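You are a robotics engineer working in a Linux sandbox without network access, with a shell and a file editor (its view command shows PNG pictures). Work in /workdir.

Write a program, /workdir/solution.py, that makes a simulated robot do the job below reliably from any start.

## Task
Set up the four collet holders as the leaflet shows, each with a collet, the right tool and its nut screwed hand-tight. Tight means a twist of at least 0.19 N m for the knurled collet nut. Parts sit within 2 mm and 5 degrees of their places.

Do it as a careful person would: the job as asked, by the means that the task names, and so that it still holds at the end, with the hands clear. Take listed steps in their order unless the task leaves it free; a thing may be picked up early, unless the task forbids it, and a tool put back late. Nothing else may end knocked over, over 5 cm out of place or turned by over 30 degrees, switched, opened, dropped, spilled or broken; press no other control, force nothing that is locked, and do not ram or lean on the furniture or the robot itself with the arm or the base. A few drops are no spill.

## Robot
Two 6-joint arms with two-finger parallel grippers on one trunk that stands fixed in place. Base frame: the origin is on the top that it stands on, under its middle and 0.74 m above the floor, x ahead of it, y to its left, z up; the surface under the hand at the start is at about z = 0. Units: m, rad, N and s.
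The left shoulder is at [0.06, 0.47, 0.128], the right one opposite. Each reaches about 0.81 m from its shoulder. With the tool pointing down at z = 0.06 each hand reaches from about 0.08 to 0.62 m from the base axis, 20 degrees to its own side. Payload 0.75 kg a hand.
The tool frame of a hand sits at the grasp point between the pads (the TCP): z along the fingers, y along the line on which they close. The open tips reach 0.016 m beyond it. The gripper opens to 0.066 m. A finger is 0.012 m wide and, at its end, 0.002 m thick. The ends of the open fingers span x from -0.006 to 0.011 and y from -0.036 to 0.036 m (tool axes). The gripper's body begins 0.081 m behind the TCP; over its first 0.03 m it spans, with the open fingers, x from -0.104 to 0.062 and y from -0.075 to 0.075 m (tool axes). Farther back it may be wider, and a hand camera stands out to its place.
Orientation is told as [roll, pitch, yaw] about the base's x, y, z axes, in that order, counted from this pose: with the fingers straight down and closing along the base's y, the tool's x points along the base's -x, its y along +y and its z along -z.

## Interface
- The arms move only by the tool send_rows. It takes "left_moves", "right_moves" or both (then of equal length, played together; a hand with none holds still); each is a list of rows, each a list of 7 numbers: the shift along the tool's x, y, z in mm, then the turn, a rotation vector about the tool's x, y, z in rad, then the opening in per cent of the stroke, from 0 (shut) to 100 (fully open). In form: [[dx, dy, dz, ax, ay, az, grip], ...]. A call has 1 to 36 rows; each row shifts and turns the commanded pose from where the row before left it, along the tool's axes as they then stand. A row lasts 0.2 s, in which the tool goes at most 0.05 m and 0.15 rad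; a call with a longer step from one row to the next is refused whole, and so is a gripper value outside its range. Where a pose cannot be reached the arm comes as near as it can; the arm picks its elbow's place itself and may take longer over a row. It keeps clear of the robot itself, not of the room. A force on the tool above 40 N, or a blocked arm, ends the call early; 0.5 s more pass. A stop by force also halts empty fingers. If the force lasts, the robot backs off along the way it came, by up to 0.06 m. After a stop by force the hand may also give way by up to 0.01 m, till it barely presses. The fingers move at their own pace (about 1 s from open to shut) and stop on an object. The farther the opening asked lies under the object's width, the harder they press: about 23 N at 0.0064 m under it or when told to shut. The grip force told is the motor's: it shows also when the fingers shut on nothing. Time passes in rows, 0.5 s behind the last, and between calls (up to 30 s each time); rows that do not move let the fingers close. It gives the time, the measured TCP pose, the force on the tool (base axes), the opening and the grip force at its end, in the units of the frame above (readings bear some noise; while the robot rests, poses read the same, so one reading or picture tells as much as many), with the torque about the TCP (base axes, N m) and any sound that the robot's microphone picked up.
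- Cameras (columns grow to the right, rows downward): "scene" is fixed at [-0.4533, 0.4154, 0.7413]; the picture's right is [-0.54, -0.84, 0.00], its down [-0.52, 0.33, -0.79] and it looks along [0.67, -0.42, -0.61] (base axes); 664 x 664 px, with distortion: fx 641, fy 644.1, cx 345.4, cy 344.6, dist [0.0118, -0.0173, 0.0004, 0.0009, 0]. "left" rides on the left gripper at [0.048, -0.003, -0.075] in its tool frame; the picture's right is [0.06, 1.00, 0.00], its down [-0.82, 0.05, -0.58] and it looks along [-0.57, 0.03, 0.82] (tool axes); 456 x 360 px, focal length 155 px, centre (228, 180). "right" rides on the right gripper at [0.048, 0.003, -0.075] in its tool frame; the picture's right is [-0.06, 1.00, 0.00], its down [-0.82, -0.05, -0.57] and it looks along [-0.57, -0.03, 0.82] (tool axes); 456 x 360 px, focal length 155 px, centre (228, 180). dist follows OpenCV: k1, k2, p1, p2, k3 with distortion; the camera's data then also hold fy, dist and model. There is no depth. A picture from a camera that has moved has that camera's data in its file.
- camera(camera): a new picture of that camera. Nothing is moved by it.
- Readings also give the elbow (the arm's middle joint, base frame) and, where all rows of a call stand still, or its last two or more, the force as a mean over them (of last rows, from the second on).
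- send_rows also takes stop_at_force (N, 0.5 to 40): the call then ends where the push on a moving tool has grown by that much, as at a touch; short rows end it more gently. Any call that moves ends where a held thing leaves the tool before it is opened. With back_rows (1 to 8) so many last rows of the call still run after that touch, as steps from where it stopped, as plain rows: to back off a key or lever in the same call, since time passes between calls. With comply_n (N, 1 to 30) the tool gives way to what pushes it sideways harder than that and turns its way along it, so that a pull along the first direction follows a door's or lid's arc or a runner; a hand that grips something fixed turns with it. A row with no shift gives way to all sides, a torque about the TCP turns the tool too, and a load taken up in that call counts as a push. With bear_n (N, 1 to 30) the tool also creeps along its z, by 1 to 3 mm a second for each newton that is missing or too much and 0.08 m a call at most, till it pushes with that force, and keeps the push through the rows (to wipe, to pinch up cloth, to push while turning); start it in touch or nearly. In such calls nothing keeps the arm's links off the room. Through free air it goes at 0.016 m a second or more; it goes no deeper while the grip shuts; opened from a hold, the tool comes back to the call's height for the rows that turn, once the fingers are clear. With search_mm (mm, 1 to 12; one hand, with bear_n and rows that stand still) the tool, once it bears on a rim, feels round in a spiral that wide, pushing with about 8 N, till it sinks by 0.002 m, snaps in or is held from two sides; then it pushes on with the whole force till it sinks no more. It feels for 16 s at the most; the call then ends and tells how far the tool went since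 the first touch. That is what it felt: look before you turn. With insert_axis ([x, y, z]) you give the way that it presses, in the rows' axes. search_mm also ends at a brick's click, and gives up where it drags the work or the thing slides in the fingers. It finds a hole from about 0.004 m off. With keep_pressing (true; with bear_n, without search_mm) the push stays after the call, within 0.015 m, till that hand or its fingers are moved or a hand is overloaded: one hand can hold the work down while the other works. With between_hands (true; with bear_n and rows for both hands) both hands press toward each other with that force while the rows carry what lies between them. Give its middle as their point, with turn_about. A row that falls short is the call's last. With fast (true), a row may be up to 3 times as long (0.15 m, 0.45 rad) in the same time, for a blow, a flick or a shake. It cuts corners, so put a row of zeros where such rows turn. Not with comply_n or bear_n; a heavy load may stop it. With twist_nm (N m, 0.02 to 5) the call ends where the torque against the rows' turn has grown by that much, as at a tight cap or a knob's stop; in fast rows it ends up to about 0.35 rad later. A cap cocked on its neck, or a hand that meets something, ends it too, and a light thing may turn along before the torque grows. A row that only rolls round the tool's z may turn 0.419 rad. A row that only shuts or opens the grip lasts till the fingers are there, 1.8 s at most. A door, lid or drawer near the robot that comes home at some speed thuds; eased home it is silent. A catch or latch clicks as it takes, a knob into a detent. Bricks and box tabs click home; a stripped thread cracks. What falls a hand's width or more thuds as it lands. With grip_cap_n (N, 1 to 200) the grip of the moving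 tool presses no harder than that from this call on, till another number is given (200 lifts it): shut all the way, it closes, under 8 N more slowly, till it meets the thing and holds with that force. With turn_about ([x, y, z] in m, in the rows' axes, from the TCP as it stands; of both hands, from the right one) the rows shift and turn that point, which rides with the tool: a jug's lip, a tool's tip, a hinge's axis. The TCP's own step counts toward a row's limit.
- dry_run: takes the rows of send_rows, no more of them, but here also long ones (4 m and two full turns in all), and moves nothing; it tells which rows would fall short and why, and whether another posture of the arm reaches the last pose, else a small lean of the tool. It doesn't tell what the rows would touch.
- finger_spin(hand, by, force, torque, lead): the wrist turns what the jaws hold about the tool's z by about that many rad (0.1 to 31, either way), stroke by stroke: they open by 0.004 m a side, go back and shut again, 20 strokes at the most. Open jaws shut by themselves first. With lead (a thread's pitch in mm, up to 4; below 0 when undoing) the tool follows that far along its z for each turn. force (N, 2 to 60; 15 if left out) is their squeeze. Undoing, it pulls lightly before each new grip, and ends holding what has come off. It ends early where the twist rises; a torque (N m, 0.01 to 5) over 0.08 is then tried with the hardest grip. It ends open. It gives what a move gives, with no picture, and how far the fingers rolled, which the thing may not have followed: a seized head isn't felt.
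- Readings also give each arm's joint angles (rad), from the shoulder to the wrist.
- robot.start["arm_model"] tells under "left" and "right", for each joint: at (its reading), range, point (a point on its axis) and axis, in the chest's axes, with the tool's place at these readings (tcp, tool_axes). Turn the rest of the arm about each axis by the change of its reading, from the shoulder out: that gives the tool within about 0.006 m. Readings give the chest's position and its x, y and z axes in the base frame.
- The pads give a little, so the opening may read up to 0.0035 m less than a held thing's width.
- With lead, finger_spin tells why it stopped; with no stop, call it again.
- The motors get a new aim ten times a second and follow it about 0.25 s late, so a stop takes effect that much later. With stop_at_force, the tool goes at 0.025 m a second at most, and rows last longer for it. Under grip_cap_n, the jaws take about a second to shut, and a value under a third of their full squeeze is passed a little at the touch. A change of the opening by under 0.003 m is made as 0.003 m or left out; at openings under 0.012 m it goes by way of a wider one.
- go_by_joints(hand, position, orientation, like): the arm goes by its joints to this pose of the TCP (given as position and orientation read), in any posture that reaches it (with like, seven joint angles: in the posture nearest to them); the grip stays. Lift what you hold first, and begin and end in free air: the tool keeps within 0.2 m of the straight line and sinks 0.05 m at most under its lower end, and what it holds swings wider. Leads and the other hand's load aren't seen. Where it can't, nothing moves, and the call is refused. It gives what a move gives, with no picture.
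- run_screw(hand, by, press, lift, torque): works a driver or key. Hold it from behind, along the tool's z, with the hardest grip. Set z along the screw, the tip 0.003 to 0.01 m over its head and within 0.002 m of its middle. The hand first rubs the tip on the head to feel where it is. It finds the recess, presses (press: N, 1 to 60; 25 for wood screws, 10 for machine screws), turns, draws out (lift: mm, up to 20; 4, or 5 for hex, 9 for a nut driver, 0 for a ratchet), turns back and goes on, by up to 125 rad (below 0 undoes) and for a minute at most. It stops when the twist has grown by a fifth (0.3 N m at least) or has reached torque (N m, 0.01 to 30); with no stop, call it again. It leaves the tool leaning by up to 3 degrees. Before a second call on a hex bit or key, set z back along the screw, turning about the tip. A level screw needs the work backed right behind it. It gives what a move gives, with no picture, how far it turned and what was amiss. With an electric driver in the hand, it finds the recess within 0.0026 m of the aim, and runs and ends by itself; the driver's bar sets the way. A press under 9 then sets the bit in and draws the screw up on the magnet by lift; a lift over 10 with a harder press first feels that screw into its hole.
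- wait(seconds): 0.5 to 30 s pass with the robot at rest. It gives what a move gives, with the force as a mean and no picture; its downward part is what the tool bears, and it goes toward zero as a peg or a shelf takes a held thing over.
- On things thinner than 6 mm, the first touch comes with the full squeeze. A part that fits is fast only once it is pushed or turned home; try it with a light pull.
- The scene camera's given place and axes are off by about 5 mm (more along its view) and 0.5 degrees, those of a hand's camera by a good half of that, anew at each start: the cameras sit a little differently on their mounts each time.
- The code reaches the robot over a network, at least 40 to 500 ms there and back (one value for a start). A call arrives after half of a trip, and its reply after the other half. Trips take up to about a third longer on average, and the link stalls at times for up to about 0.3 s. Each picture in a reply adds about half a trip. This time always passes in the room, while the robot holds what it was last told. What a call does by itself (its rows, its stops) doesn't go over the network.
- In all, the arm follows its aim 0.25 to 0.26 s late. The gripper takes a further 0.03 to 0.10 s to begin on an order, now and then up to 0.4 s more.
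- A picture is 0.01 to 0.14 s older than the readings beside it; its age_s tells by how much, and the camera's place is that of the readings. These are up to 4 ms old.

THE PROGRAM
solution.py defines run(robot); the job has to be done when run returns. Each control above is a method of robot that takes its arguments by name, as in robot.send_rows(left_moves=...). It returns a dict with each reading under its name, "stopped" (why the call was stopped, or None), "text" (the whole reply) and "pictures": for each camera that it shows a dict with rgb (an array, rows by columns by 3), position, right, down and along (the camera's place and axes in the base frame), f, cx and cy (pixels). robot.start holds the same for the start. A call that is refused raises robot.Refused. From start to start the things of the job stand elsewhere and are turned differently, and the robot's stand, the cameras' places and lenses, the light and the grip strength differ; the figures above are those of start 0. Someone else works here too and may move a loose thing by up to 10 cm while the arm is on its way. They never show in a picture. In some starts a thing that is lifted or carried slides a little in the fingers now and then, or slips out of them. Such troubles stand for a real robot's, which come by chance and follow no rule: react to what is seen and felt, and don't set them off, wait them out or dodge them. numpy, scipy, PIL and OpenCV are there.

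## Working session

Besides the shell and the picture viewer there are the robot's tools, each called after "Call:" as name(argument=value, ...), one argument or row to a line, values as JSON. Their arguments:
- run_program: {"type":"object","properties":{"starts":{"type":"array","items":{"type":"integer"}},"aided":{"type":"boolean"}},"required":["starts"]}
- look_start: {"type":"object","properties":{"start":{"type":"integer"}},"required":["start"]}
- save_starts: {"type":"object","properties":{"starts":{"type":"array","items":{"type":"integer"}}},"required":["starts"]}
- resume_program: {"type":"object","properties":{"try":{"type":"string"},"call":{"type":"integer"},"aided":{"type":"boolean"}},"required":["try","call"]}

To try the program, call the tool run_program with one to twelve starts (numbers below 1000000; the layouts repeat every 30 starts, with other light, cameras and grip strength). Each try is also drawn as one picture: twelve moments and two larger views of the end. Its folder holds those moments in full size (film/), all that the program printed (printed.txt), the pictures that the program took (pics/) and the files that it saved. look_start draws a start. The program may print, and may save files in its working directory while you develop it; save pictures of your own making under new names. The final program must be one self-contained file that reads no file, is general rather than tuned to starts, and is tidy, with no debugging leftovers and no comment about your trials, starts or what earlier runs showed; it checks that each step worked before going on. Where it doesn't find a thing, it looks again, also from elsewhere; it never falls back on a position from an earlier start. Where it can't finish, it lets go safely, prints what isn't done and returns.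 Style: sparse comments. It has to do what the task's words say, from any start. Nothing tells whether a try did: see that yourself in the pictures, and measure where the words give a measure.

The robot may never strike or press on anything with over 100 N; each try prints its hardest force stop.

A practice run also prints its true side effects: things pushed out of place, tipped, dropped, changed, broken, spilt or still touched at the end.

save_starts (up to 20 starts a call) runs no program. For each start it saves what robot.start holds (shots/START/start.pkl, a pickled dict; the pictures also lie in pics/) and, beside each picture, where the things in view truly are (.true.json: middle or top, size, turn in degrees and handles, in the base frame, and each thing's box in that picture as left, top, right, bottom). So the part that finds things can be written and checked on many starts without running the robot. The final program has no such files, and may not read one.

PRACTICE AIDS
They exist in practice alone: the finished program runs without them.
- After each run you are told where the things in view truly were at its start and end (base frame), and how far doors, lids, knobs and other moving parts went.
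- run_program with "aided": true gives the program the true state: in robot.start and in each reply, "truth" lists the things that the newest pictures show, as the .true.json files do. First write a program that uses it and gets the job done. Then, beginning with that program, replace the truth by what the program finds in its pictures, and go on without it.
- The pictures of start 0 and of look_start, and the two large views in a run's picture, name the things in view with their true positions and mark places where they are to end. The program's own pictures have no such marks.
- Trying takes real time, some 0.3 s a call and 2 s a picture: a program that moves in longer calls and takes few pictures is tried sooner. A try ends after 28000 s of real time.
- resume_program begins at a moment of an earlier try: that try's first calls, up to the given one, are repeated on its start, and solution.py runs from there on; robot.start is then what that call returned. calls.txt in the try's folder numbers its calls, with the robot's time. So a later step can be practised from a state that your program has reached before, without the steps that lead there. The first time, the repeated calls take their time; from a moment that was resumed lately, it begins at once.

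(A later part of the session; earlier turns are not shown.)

View /workdir/v/g0.png

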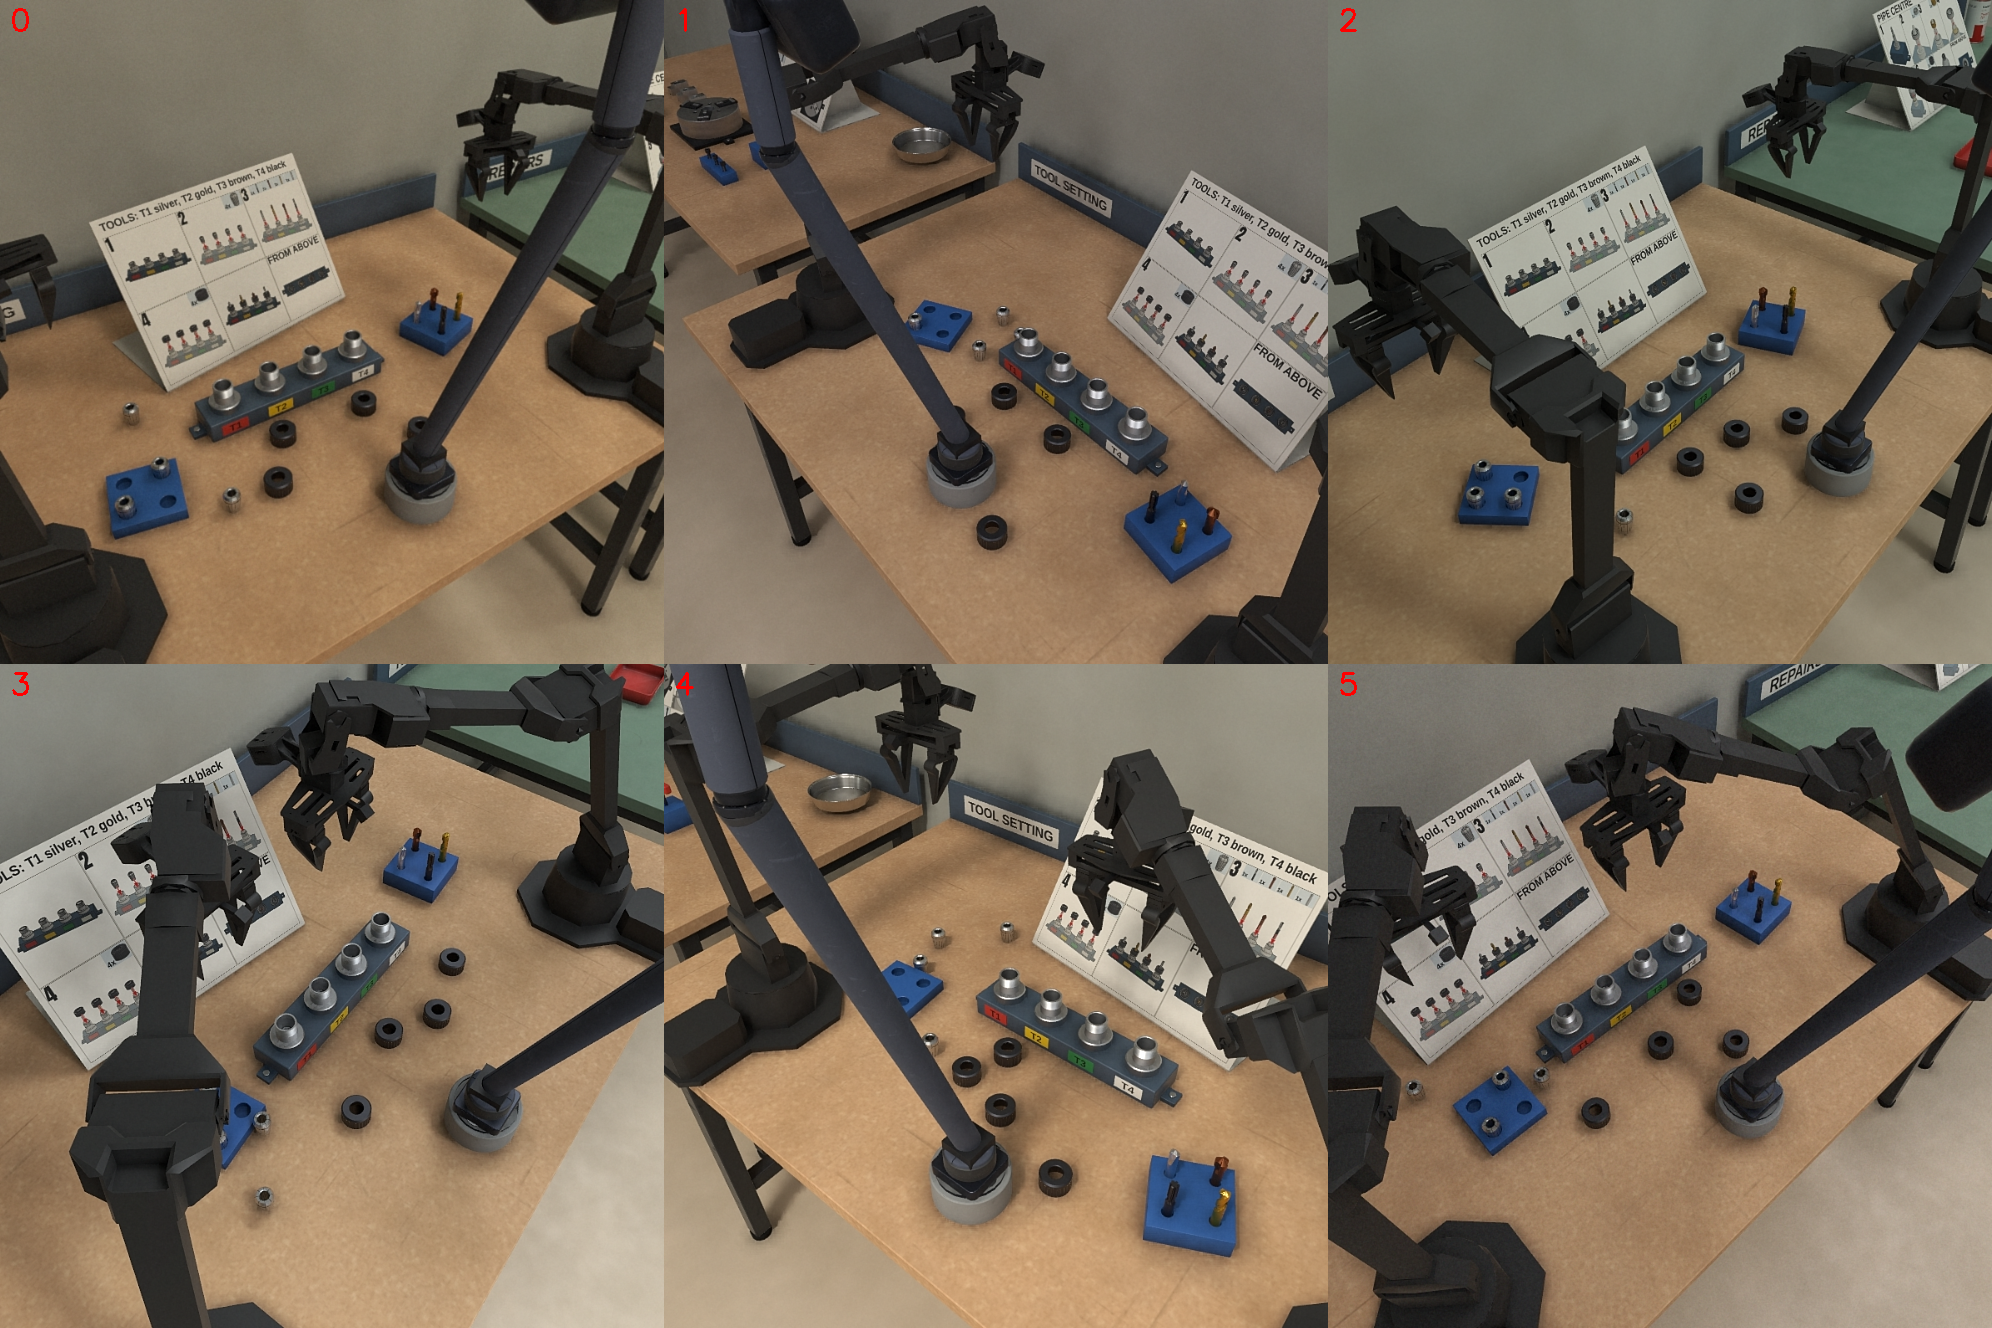

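View /workdir/v/g1.png

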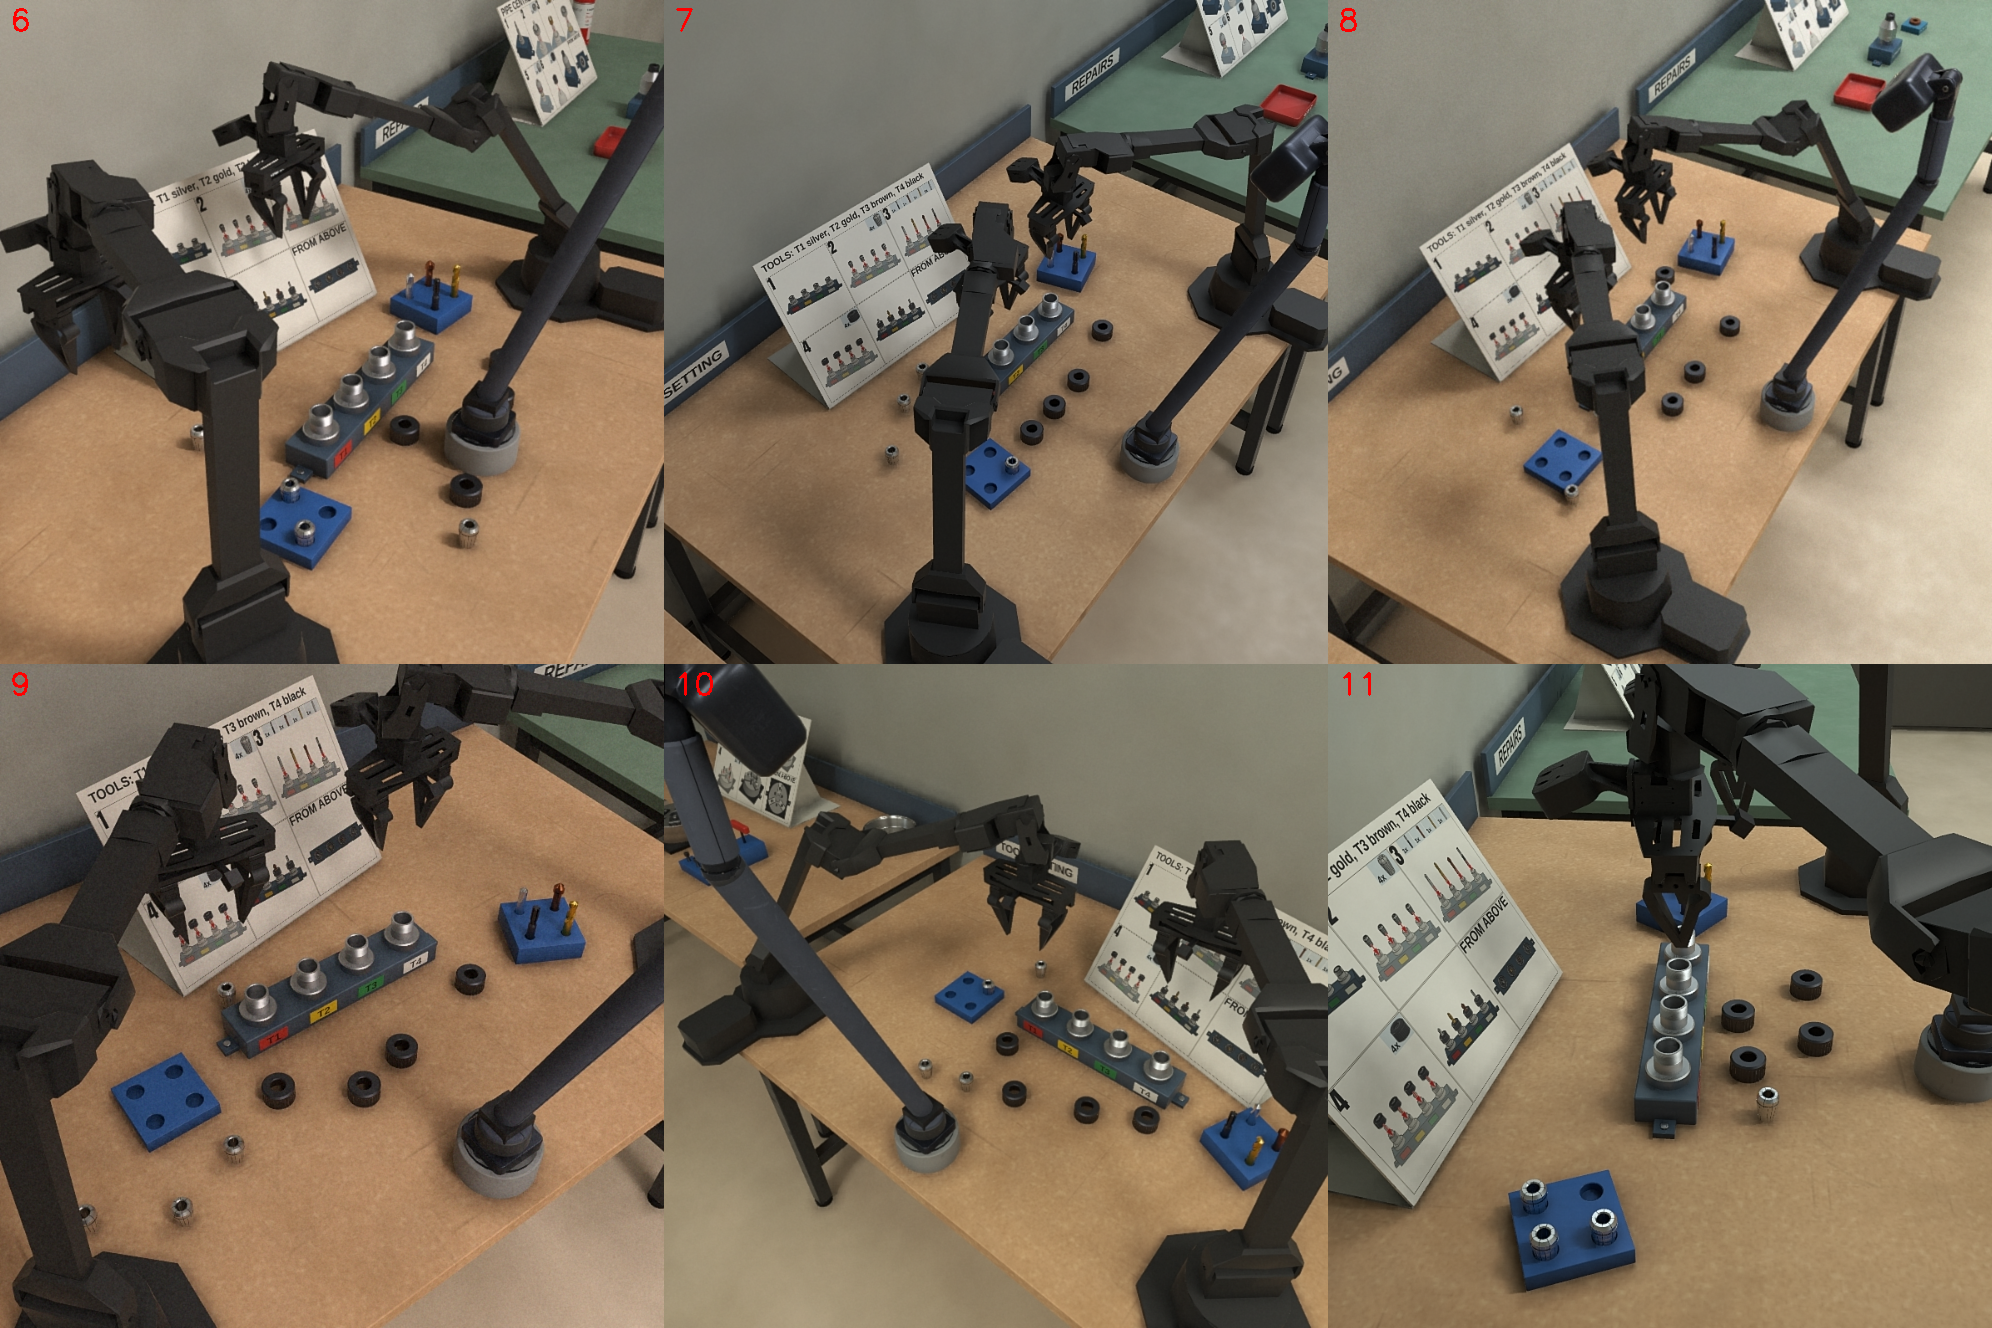

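```bash
cd /workdir; python3 -c "
import pickle, numpy as np, cv2, json
allt={}
for n in range(40):
    T={}
    for c in ['scene','left','right']:
        for t in json.load(open(f'shots/{n}/pics/000_{c}.true.json'))['things']:
            T[(t['name'],tuple(t['centre']))]=t
    allt[n]=list(T.values())
img=np.full((900,1400,3),255,np.uint8)
def P(x,y): return (int(700-y*1200),int(800-x*1200))
col={'collet':(0,0,255),'knurled collet nut':(0,0,0),'tool block':(255,0,0),'collet block':(255,128,0),'leaflet':(0,160,0)}
for g in np.arange(-.5,.61,.1):
    cv2.line(img,P(g,-.6),P(g,.6),(220,220,220));cv2.line(img,P(-.1,g),P(.7,g),(220,220,220))
    cv2.putText(img,'%.1f'%g,P(g,.57),0,.5,(0,0,0));cv2.putText(img,'%.1f'%g,P(-.06,g),0,.5,(0,0,0))
for n,T in allt.items():
    for t in T:
        if t['name'] in col: cv2.circle(img,P(*t['centre'][:2]),5,col[t['name']],-1)
    print(n,[(t['name'][:6],t['centre'][:2],t['yaw']) for t in T if t['name'] in('leaflet','tool block','collet block')], sum(t['name']=='collet' for t in T),sum('nut' in t['name'] for t in T))
for c in [(0,0),(.06,.47),(.06,-.47)]: cv2.circle(img,P(*c),50,(128,128,128),2)
cv2.imwrite('v/a.png',img)
print({(t['name'],tuple(t['size']),t['tilt'],tuple(t['foot_top_z'])) for T in allt.values() for t in T})
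ims=[]
for n in [3,5,7,9,10,11]:
    ims.append(np.hstack([cv2.imread(f'shots/{n}/pics/000_{c}.png') for c in ['left','right']]))
cv2.imwrite('v/b.png',np.hstack([np.vstack(ims[:3]),np.vstack(ims[3:])]))
"
```

```text
0 [('collet', [0.197, 0.333], -101.0), ('tool b', [0.29, -0.263], -71.0), ('leafle', [0.536, 0.043], -78.0)] 4 4
1 [('collet', [0.176, 0.308], -62.0), ('tool b', [0.161, -0.267], -99.0), ('leafle', [0.492, -0.101], -100.0)] 4 4
2 [('collet', [0.361, 0.357], -53.0), ('tool b', [0.271, -0.223], -70.0)] 4 4
3 [('collet', [0.294, 0.22], -84.0), ('leafle', [0.554, 0.044], -101.0), ('tool b', [0.323, -0.359], -86.0)] 4 4
4 [('leafle', [0.51, 0.029], -100.0), ('collet', [0.205, 0.335], -85.0), ('tool b', [0.14, -0.224], -64.0)] 4 4
5 [('collet', [0.25, 0.28], -90.0), ('leafle', [0.516, 0.123], -83.0), ('tool b', [0.263, -0.291], -82.0)] 4 4
6 [('leafle', [0.462, -0.1], -102.0), ('collet', [0.136, 0.253], -88.0), ('tool b', [0.22, -0.285], -100.0)] 4 4
7 [('tool b', [0.4, -0.325], -75.0), ('collet', [0.202, 0.196], -97.0), ('leafle', [0.607, 0.039], -96.0)] 4 4
8 [('collet', [0.294, 0.309], -94.0), ('leafle', [0.587, -0.015], -96.0), ('tool b', [0.343, -0.327], -82.0)] 4 4
9 [('collet', [0.3, 0.28], -90.0), ('leafle', [0.584, -0.011], -79.0), ('tool b', [0.246, -0.315], -117.0)] 4 4
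10 [('leafle', [0.535, -0.195], -104.0), ('collet', [0.3, 0.18], -90.0), ('tool b', [0.307, -0.398], -114.0)] 4 4
11 [('collet', [0.412, 0.262], -68.0), ('tool b', [0.348, -0.337], -125.0), ('leafle', [0.63, 0.023], -99.0)] 4 4
12 [('leafle', [0.585, -0.093], -83.0), ('collet', [0.25, 0.23], -90.0), ('tool b', [0.301, -0.322], -101.0)] 4 4
13 [('collet', [0.223, 0.283], -77.0), ('tool b', [0.225, -0.273], -89.0), ('leafle', [0.615, 0.097], -104.0)] 4 4
14 [('collet', [0.386, 0.149], -119.0), ('leafle', [0.576, 0.031], -87.0), ('tool b', [0.396, -0.346], -112.0)] 4 4
15 [('leafle', [0.564, -0.022], -80.0), ('collet', [0.263, 0.207], -110.0), ('tool b', [0.311, -0.425], -110.0)] 4 4
16 [('tool b', [0.38, -0.247], -120.0), ('collet', [0.174, 0.311], -103.0), ('leafle', [0.582, -0.006], -85.0)] 4 4
17 [('leafle', [0.471, -0.1], -92.0), ('collet', [0.215, 0.257], -103.0), ('tool b', [0.179, -0.309], -66.0)] 4 4
18 [('collet', [0.25, 0.23], -90.0), ('leafle', [0.485, 0.047], -91.0), ('tool b', [0.138, -0.272], -98.0)] 3 4
19 [('leafle', [0.467, -0.032], -101.0), ('collet', [0.261, 0.282], -94.0), ('tool b', [0.255, -0.27], -103.0)] 4 4
20 [('collet', [0.3, 0.18], -90.0), ('tool b', [0.218, -0.293], -100.0), ('leafle', [0.584, 0.03], -111.0)] 4 4
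21 [('collet', [0.319, 0.134], -78.0), ('tool b', [0.223, -0.341], -82.0), ('leafle', [0.602, -0.227], -96.0)] 4 4
22 [('leafle', [0.522, -0.035], -91.0), ('collet', [0.271, 0.191], -99.0), ('tool b', [0.307, -0.385], -77.0)] 4 4
23 [('tool b', [0.187, -0.18], -89.0), ('collet', [0.386, 0.313], -54.0), ('leafle', [0.619, 0.139], -88.0)] 4 4
24 [('collet', [0.298, 0.209], -90.0), ('leafle', [0.546, -0.083], -89.0), ('tool b', [0.268, -0.315], -84.0)] 4 4
25 [('leafle', [0.492, 0.039], -83.0), ('collet', [0.178, 0.223], -87.0), ('tool b', [0.341, -0.366], -107.0)] 4 4
26 [('collet', [0.358, 0.241], -98.0), ('leafle', [0.449, -0.164], -87.0), ('tool b', [0.232, -0.33], -79.0)] 4 4
27 [('collet', [0.207, 0.292], -74.0), ('leafle', [0.575, -0.057], -90.0), ('tool b', [0.223, -0.305], -94.0)] 4 4
28 [('leafle', [0.529, -0.021], -99.0), ('collet', [0.282, 0.304], -129.0), ('tool b', [0.416, -0.313], -95.0)] 4 4
29 [('leafle', [0.554, 0.074], -73.0), ('tool b', [0.358, -0.246], -98.0), ('collet', [0.334, 0.253], -89.0)] 4 4
30 [('tool b', [0.29, -0.263], -71.0), ('collet', [0.197, 0.333], -101.0)] 4 4
31 [('leafle', [0.492, -0.101], -100.0), ('collet', [0.176, 0.307], -62.0), ('tool b', [0.161, -0.267], -99.0)] 4 4
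32 [('leafle', [0.538, -0.04], -91.0), ('tool b', [0.271, -0.223], -70.0), ('collet', [0.361, 0.357], -53.0)] 4 4
33 [('collet', [0.294, 0.22], -84.0), ('leafle', [0.554, 0.044], -101.0), ('tool b', [0.323, -0.359], -86.0)] 4 4
34 [('leafle', [0.51, 0.029], -100.0), ('collet', [0.205, 0.335], -85.0), ('tool b', [0.14, -0.224], -64.0)] 4 4
35 [('leafle', [0.516, 0.123], -83.0), ('collet', [0.25, 0.28], -90.0), ('tool b', [0.263, -0.291], -82.0)] 4 4
36 [('leafle', [0.462, -0.1], -102.0), ('tool b', [0.22, -0.285], -100.0), ('collet', [0.136, 0.253], -88.0)] 4 4
37 [('collet', [0.202, 0.196], -97.0), ('tool b', [0.4, -0.325], -75.0), ('leafle', [0.607, 0.039], -96.0)] 4 4
38 [('collet', [0.294, 0.309], -94.0), ('leafle', [0.587, -0.015], -96.0), ('tool b', [0.343, -0.327], -82.0)] 4 4
39 [('collet', [0.3, 0.28], -90.0), ('leafle', [0.584, -0.011], -79.0), ('tool b', [0.246, -0.315], -117.0)] 4 2
{('spot drill', (0.012, 0.012, 0.072), 0, (0.007, 0.079)), ('knurled collet nut', (0.042, 0.042, 0.024), 0, (0.0, 0.024)), ('collet', (0.025, 0.025, 0.034), 0, (0.01, 0.044)), ('countersink', (0.016, 0.016, 0.073), 0, (0.007, 0.08)), ('reamer', (0.012, 0.012, 0.081), 0, (0.007, 0.088)), ('collet', (0.025, 0.025, 0.034), 82, (-0.006, 0.028)), ('collet', (0.025, 0.025, 0.034), 0, (0.0, 0.034)), ('tool block', (0.1, 0.1, 0.032), 0, (0.0, 0.032)), ('leaflet', (0.42, 0.193, 0.265), 0, (0.0, 0.265)), ('twist drill', (0.012, 0.012, 0.085), 0, (0.007, 0.092)), ('collet block', (0.1, 0.1, 0.02), 0, (0.0, 0.02))}
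```

View /workdir/v/a.png

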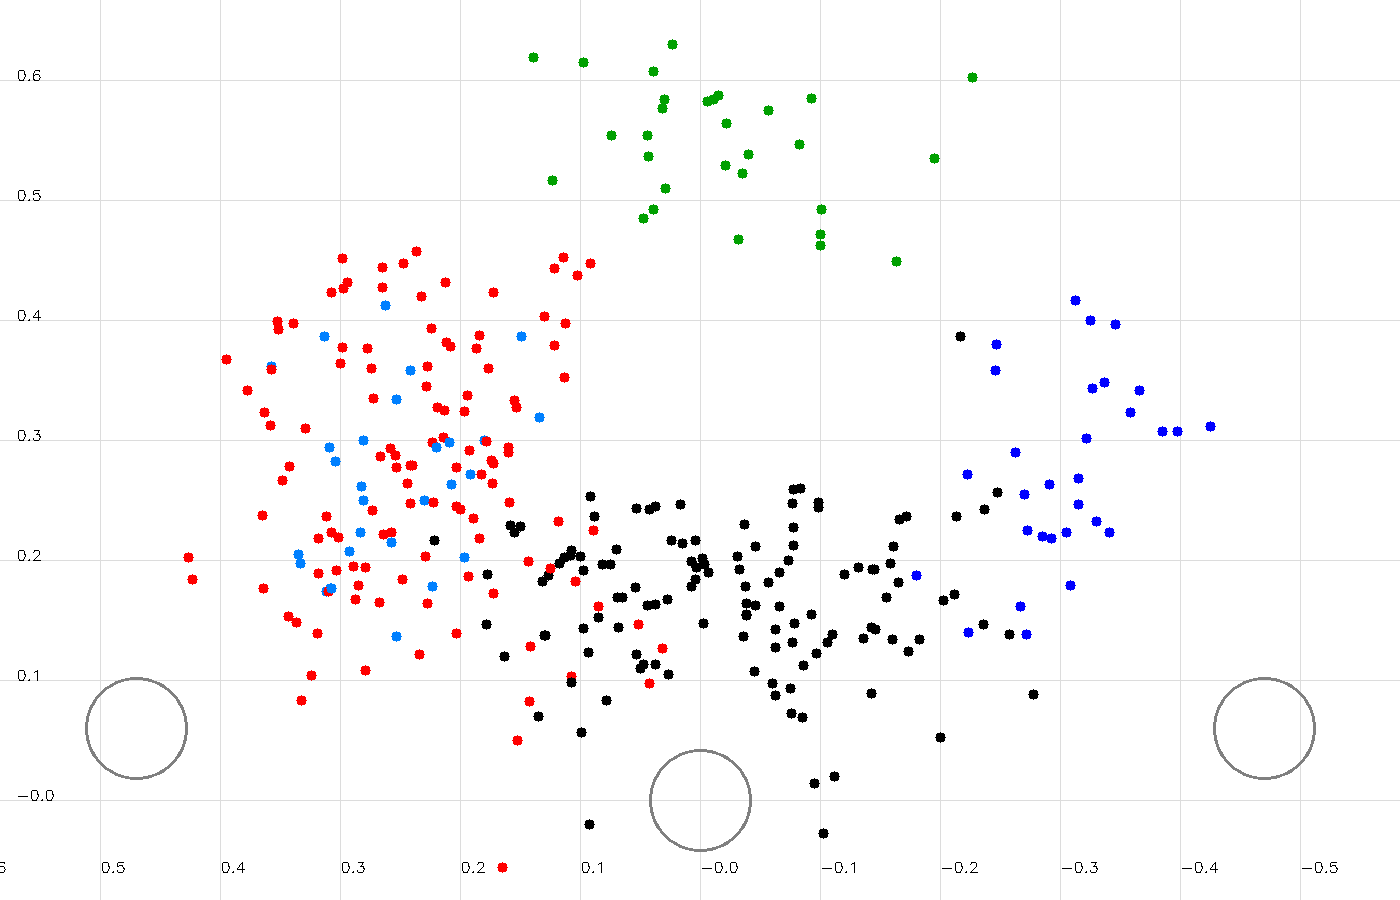

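View /workdir/v/b.png

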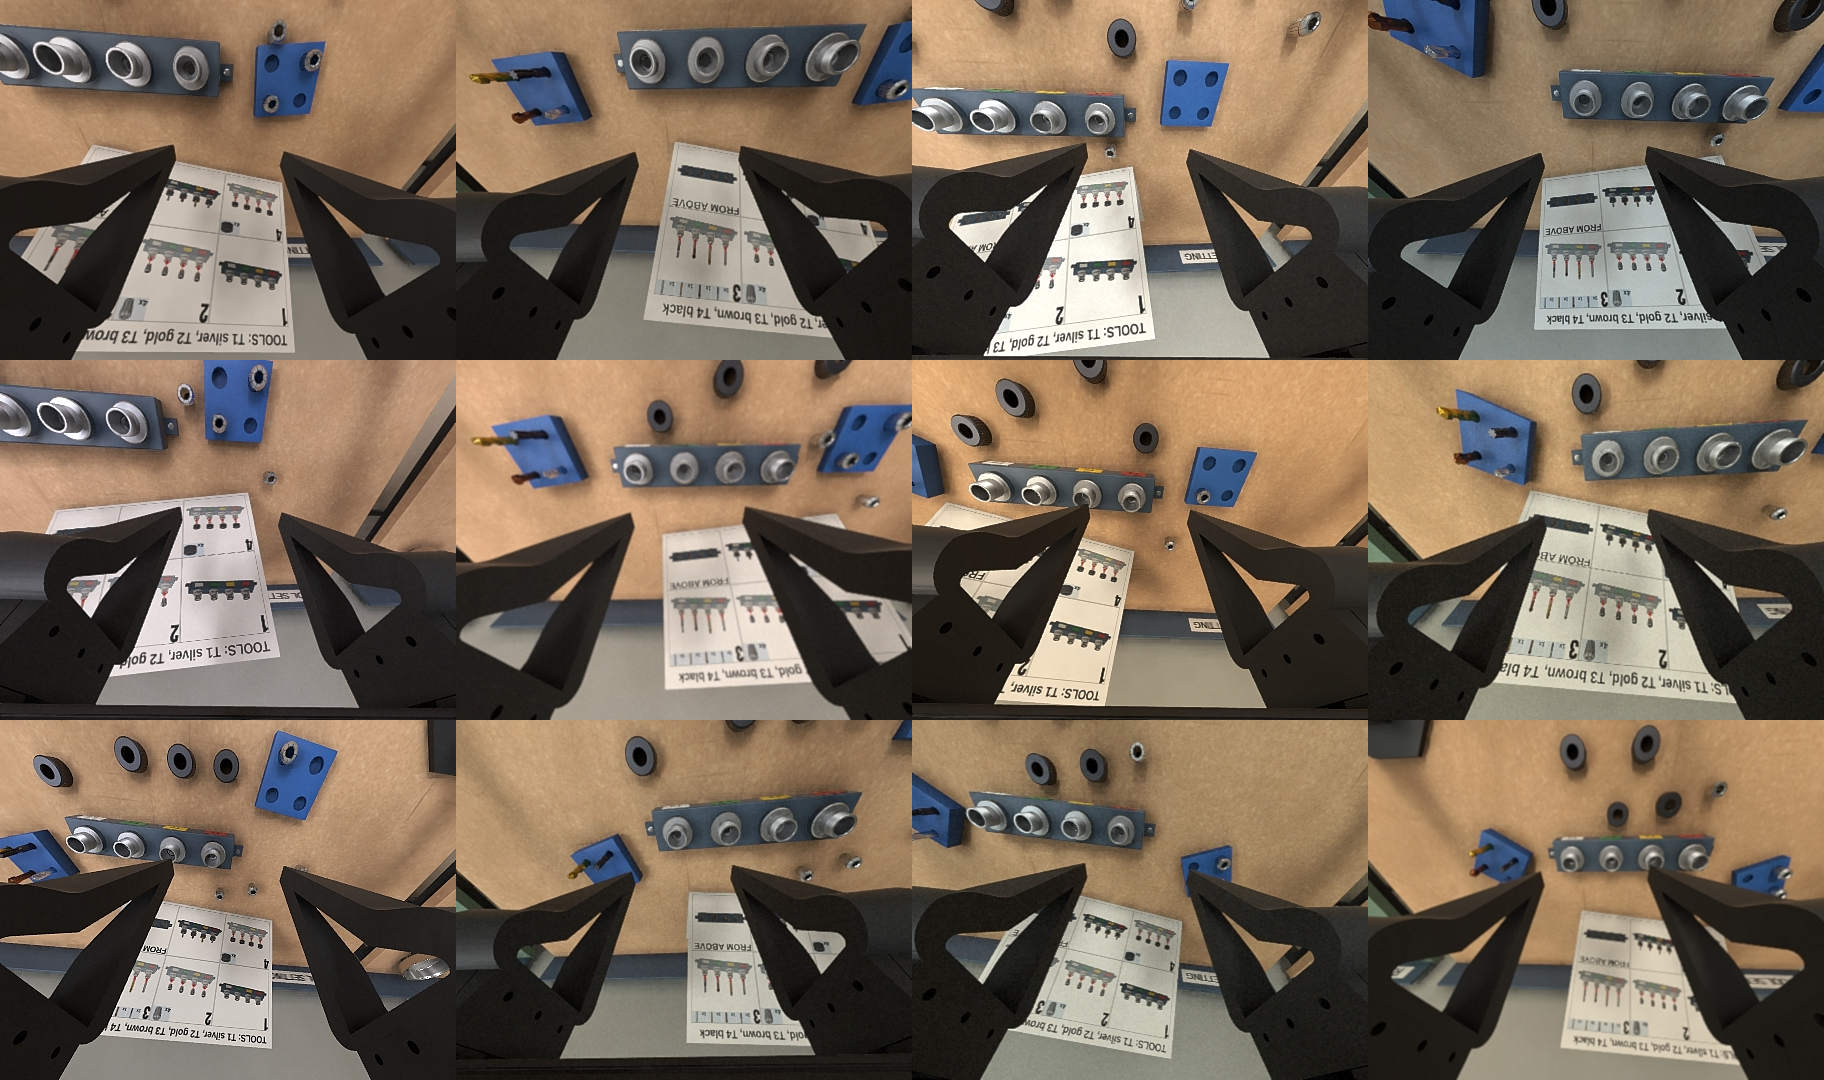

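```bash
cd /workdir; python3 -c "
import pickle, numpy as np, cv2, json
for n in range(40):
    T={}
    for c in ['scene','left','right']:
        for t in json.load(open(f'shots/{n}/pics/000_{c}.true.json'))['things']:
            T[(t['name'],tuple(t['centre']))]=t
    for t in T.values():
        if t['tilt']>3: print(n,t)
    if n<30: print(n,'C',[t['centre'] for t in T.values() if t['name']=='collet'],'N',[t['centre'][:2] for t in T.values() if 'nut' in t['name']])
"
```

```text
0 C [[0.176, 0.364, 0.027], [0.121, 0.234, 0.017], [0.364, 0.3, 0.017], [0.219, 0.301, 0.027]] N [[0.202, 0.113], [0.12, 0.163], [0.192, -0.033], [0.093, -0.075]]
1 C [[0.139, 0.319, 0.027], [0.279, 0.241, 0.017], [0.186, 0.193, 0.017], [0.264, 0.173, 0.017]] N [[0.152, 0.085], [0.056, 0.099], [0.155, -0.039], [-0.028, -0.103]]
2 C [[0.323, 0.363, 0.027], [0.179, 0.285, 0.017], [0.367, 0.395, 0.027], [0.399, 0.352, 0.027]] N [[0.182, 0.131], [0.07, 0.135], [0.163, 0.037], [0.107, -0.045]]
3 C [[0.264, 0.244, 0.027], [0.235, 0.189, 0.017], [0.165, 0.267, 0.017], [0.324, 0.196, 0.027]] N [[0.143, 0.097], [0.178, -0.038], [0.138, -0.11], [0.171, -0.212]]
4 C [[0.266, 0.348, 0.017], [0.139, 0.203, 0.017], [0.341, 0.377, 0.017], [0.431, 0.294, 0.017]] N [[0.137, 0.129], [0.204, 0.108], [0.113, 0.047], [0.072, -0.076]]
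5 C [[0.223, 0.307, 0.027], [0.245, 0.203, 0.017], [0.359, 0.357, 0.017], [0.277, 0.253, 0.027]] N [[0.146, 0.178], [0.167, 0.027], [0.212, -0.078], [0.087, -0.063]]
6 C [[0.108, 0.279, 0.027], [-0.056, 0.165, 0.017], [0.337, 0.194, 0.017], [0.164, 0.227, 0.027]] N [[-0.02, 0.092], [0.105, 0.026], [0.02, -0.112], [0.052, -0.2]]
7 C [[0.36, 0.274, 0.017], [0.172, 0.172, 0.027], [0.423, 0.172, 0.017], [0.447, 0.091, 0.017]] N [[0.196, 0.081], [0.199, 0.007], [0.2, -0.074], [0.236, -0.214]]
8 C [[0.237, 0.365, 0.017], [0.291, 0.192, 0.017], [0.427, 0.265, 0.017], [0.242, 0.2, 0.017]] N [[0.191, 0.097], [0.194, 0.003], [0.192, -0.144], [0.386, -0.217]]
9 C [[0.148, 0.336, 0.017], [0.184, 0.248, 0.017], [0.202, 0.426, 0.017], [0.403, 0.13, 0.017]] N [[0.229, 0.158], [0.169, 0.069], [0.19, -0.007], [0.234, -0.166]]
10 C [[0.103, 0.107, 0.017], [0.126, 0.031, 0.017], [0.452, 0.114, 0.017], [0.327, 0.153, 0.027]] N [[0.245, 0.037], [0.162, -0.046], [0.211, -0.161], [0.256, -0.248]]
11 C [[0.376, 0.277, 0.027], [0.225, 0.089, 0.017], [0.426, 0.297, 0.027], [0.447, 0.247, 0.027]] N [[0.246, 0.016], [0.164, -0.039], [0.259, -0.078], [0.169, -0.155]]
12 C [[0.223, 0.257, 0.027], [0.199, 0.143, 0.017], [0.393, 0.224, 0.017], [0.277, 0.203, 0.027]] N [[0.083, 0.078], [0.147, -0.003], [0.161, -0.066], [0.166, -0.203]]
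13 C [[0.191, 0.303, 0.027], [0.36, 0.176, 0.017], [0.397, 0.339, 0.017], [0.437, 0.102, 0.017]] N [[0.228, 0.15], [0.178, 0.007], [0.227, -0.078], [0.135, -0.136]]
14 C [[0.376, 0.186, 0.027], [0.097, 0.042, 0.017], [0.29, 0.16, 0.017], [0.397, 0.112, 0.027]] N [[0.242, 0.042], [0.23, -0.037], [0.122, -0.097], [0.138, -0.258]]
15 C [[0.247, 0.241, 0.027], [0.161, 0.085, 0.017], [0.298, 0.223, 0.027], [0.28, 0.172, 0.027]] N [[0.216, 0.004], [0.247, -0.077], [0.127, -0.063], [0.236, -0.172]]
16 C [[0.153, 0.343, 0.027], [0.248, 0.159, 0.017], [0.312, 0.358, 0.017], [0.194, 0.279, 0.027]] N [[0.253, 0.091], [0.187, 0.126], [0.162, 0.044], [0.19, -0.066]]
17 C [[0.195, 0.289, 0.027], [0.193, 0.125, 0.017], [0.42, 0.232, 0.017], [0.325, 0.213, 0.017]] N [[0.113, 0.037], [0.184, 0.004], [0.155, -0.093], [0.124, -0.174]]
18 C [[0.31, 0.329, 0.017], [0.189, 0.318, 0.017], [0.345, 0.228, 0.017]] N [[0.203, 0.1], [0.069, -0.085], [0.201, -0.002], [0.147, -0.079]]
19 C [[0.236, 0.311, 0.027], [0.05, 0.152, 0.017], [0.457, 0.236, 0.017], [0.287, 0.254, 0.027]] N [[0.11, 0.05], [0.197, 0.117], [0.136, -0.036], [0.014, -0.095]]
20 C [[0.221, 0.264, 0.017], [0.146, 0.051, 0.017], [0.377, 0.298, 0.017], [0.379, 0.121, 0.017]] N [[0.214, 0.015], [0.181, -0.057], [0.248, -0.099], [0.142, -0.146]]
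21 C [[0.182, 0.104, 0.017], [0.232, 0.118, 0.017], [0.443, 0.121, 0.017], [0.352, 0.113, 0.027]] N [[0.216, 0.024], [0.211, -0.046], [0.188, -0.12], [0.242, -0.237]]
22 C [[0.248, 0.222, 0.027], [0.082, 0.142, 0.017], [0.302, 0.214, 0.027], [0.294, 0.16, 0.027]] N [[0.144, 0.068], [0.142, -0.063], [0.144, -0.143], [0.088, -0.278]]
23 C [[0.218, 0.318, 0.017], [0.203, 0.229, 0.017], [0.392, 0.351, 0.027], [0.423, 0.307, 0.027]] N [[0.188, 0.177], [0.243, 0.053], [0.26, -0.084], [0.131, -0.077]]
24 {'name': 'collet', 'centre': [0.387, 0.184, 0.011], 'size': [0.025, 0.025, 0.034], 'yaw': 57.0, 'tilt': 82, 'foot_top_z': [-0.006, 0.028], 'box': [371, 116, 394, 136]}
24 C [[0.104, 0.324, 0.017], [0.271, 0.182, 0.027], [0.431, 0.212, 0.017], [0.387, 0.184, 0.011]] N [[0.196, 0.075], [0.121, 0.053], [0.097, -0.06], [0.134, -0.183]]
25 C [[0.167, 0.287, 0.017], [0.283, 0.174, 0.017], [0.293, 0.258, 0.017], [0.333, 0.155, 0.017]] N [[0.177, 0.054], [0.194, -0.132], [0.089, -0.143], [0.146, -0.236]]
26 C [[0.335, 0.272, 0.027], [0.327, 0.219, 0.027], [0.218, 0.184, 0.017], [0.381, 0.211, 0.027]] N [[0.098, 0.107], [0.208, 0.107], [0.131, -0.106], [0.197, -0.159]]
27 C [[0.174, 0.31, 0.027], [0.378, 0.208, 0.017], [0.444, 0.265, 0.017], [0.241, 0.273, 0.027]] N [[0.123, 0.093], [0.209, 0.07], [0.203, -0.031], [0.181, -0.165]]
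28 C [[0.278, 0.342, 0.027], [0.299, 0.178, 0.017], [0.451, 0.298, 0.017], [0.286, 0.266, 0.027]] N [[0.223, 0.155], [0.236, 0.088], [0.244, -0.099], [0.112, -0.086]]
29 C [[0.083, 0.332, 0.017], [0.128, 0.141, 0.017], [0.184, 0.423, 0.017], [0.361, 0.227, 0.027]] N [[0.216, 0.221], [0.169, 0.065], [0.196, -0.004], [0.134, -0.16]]
```

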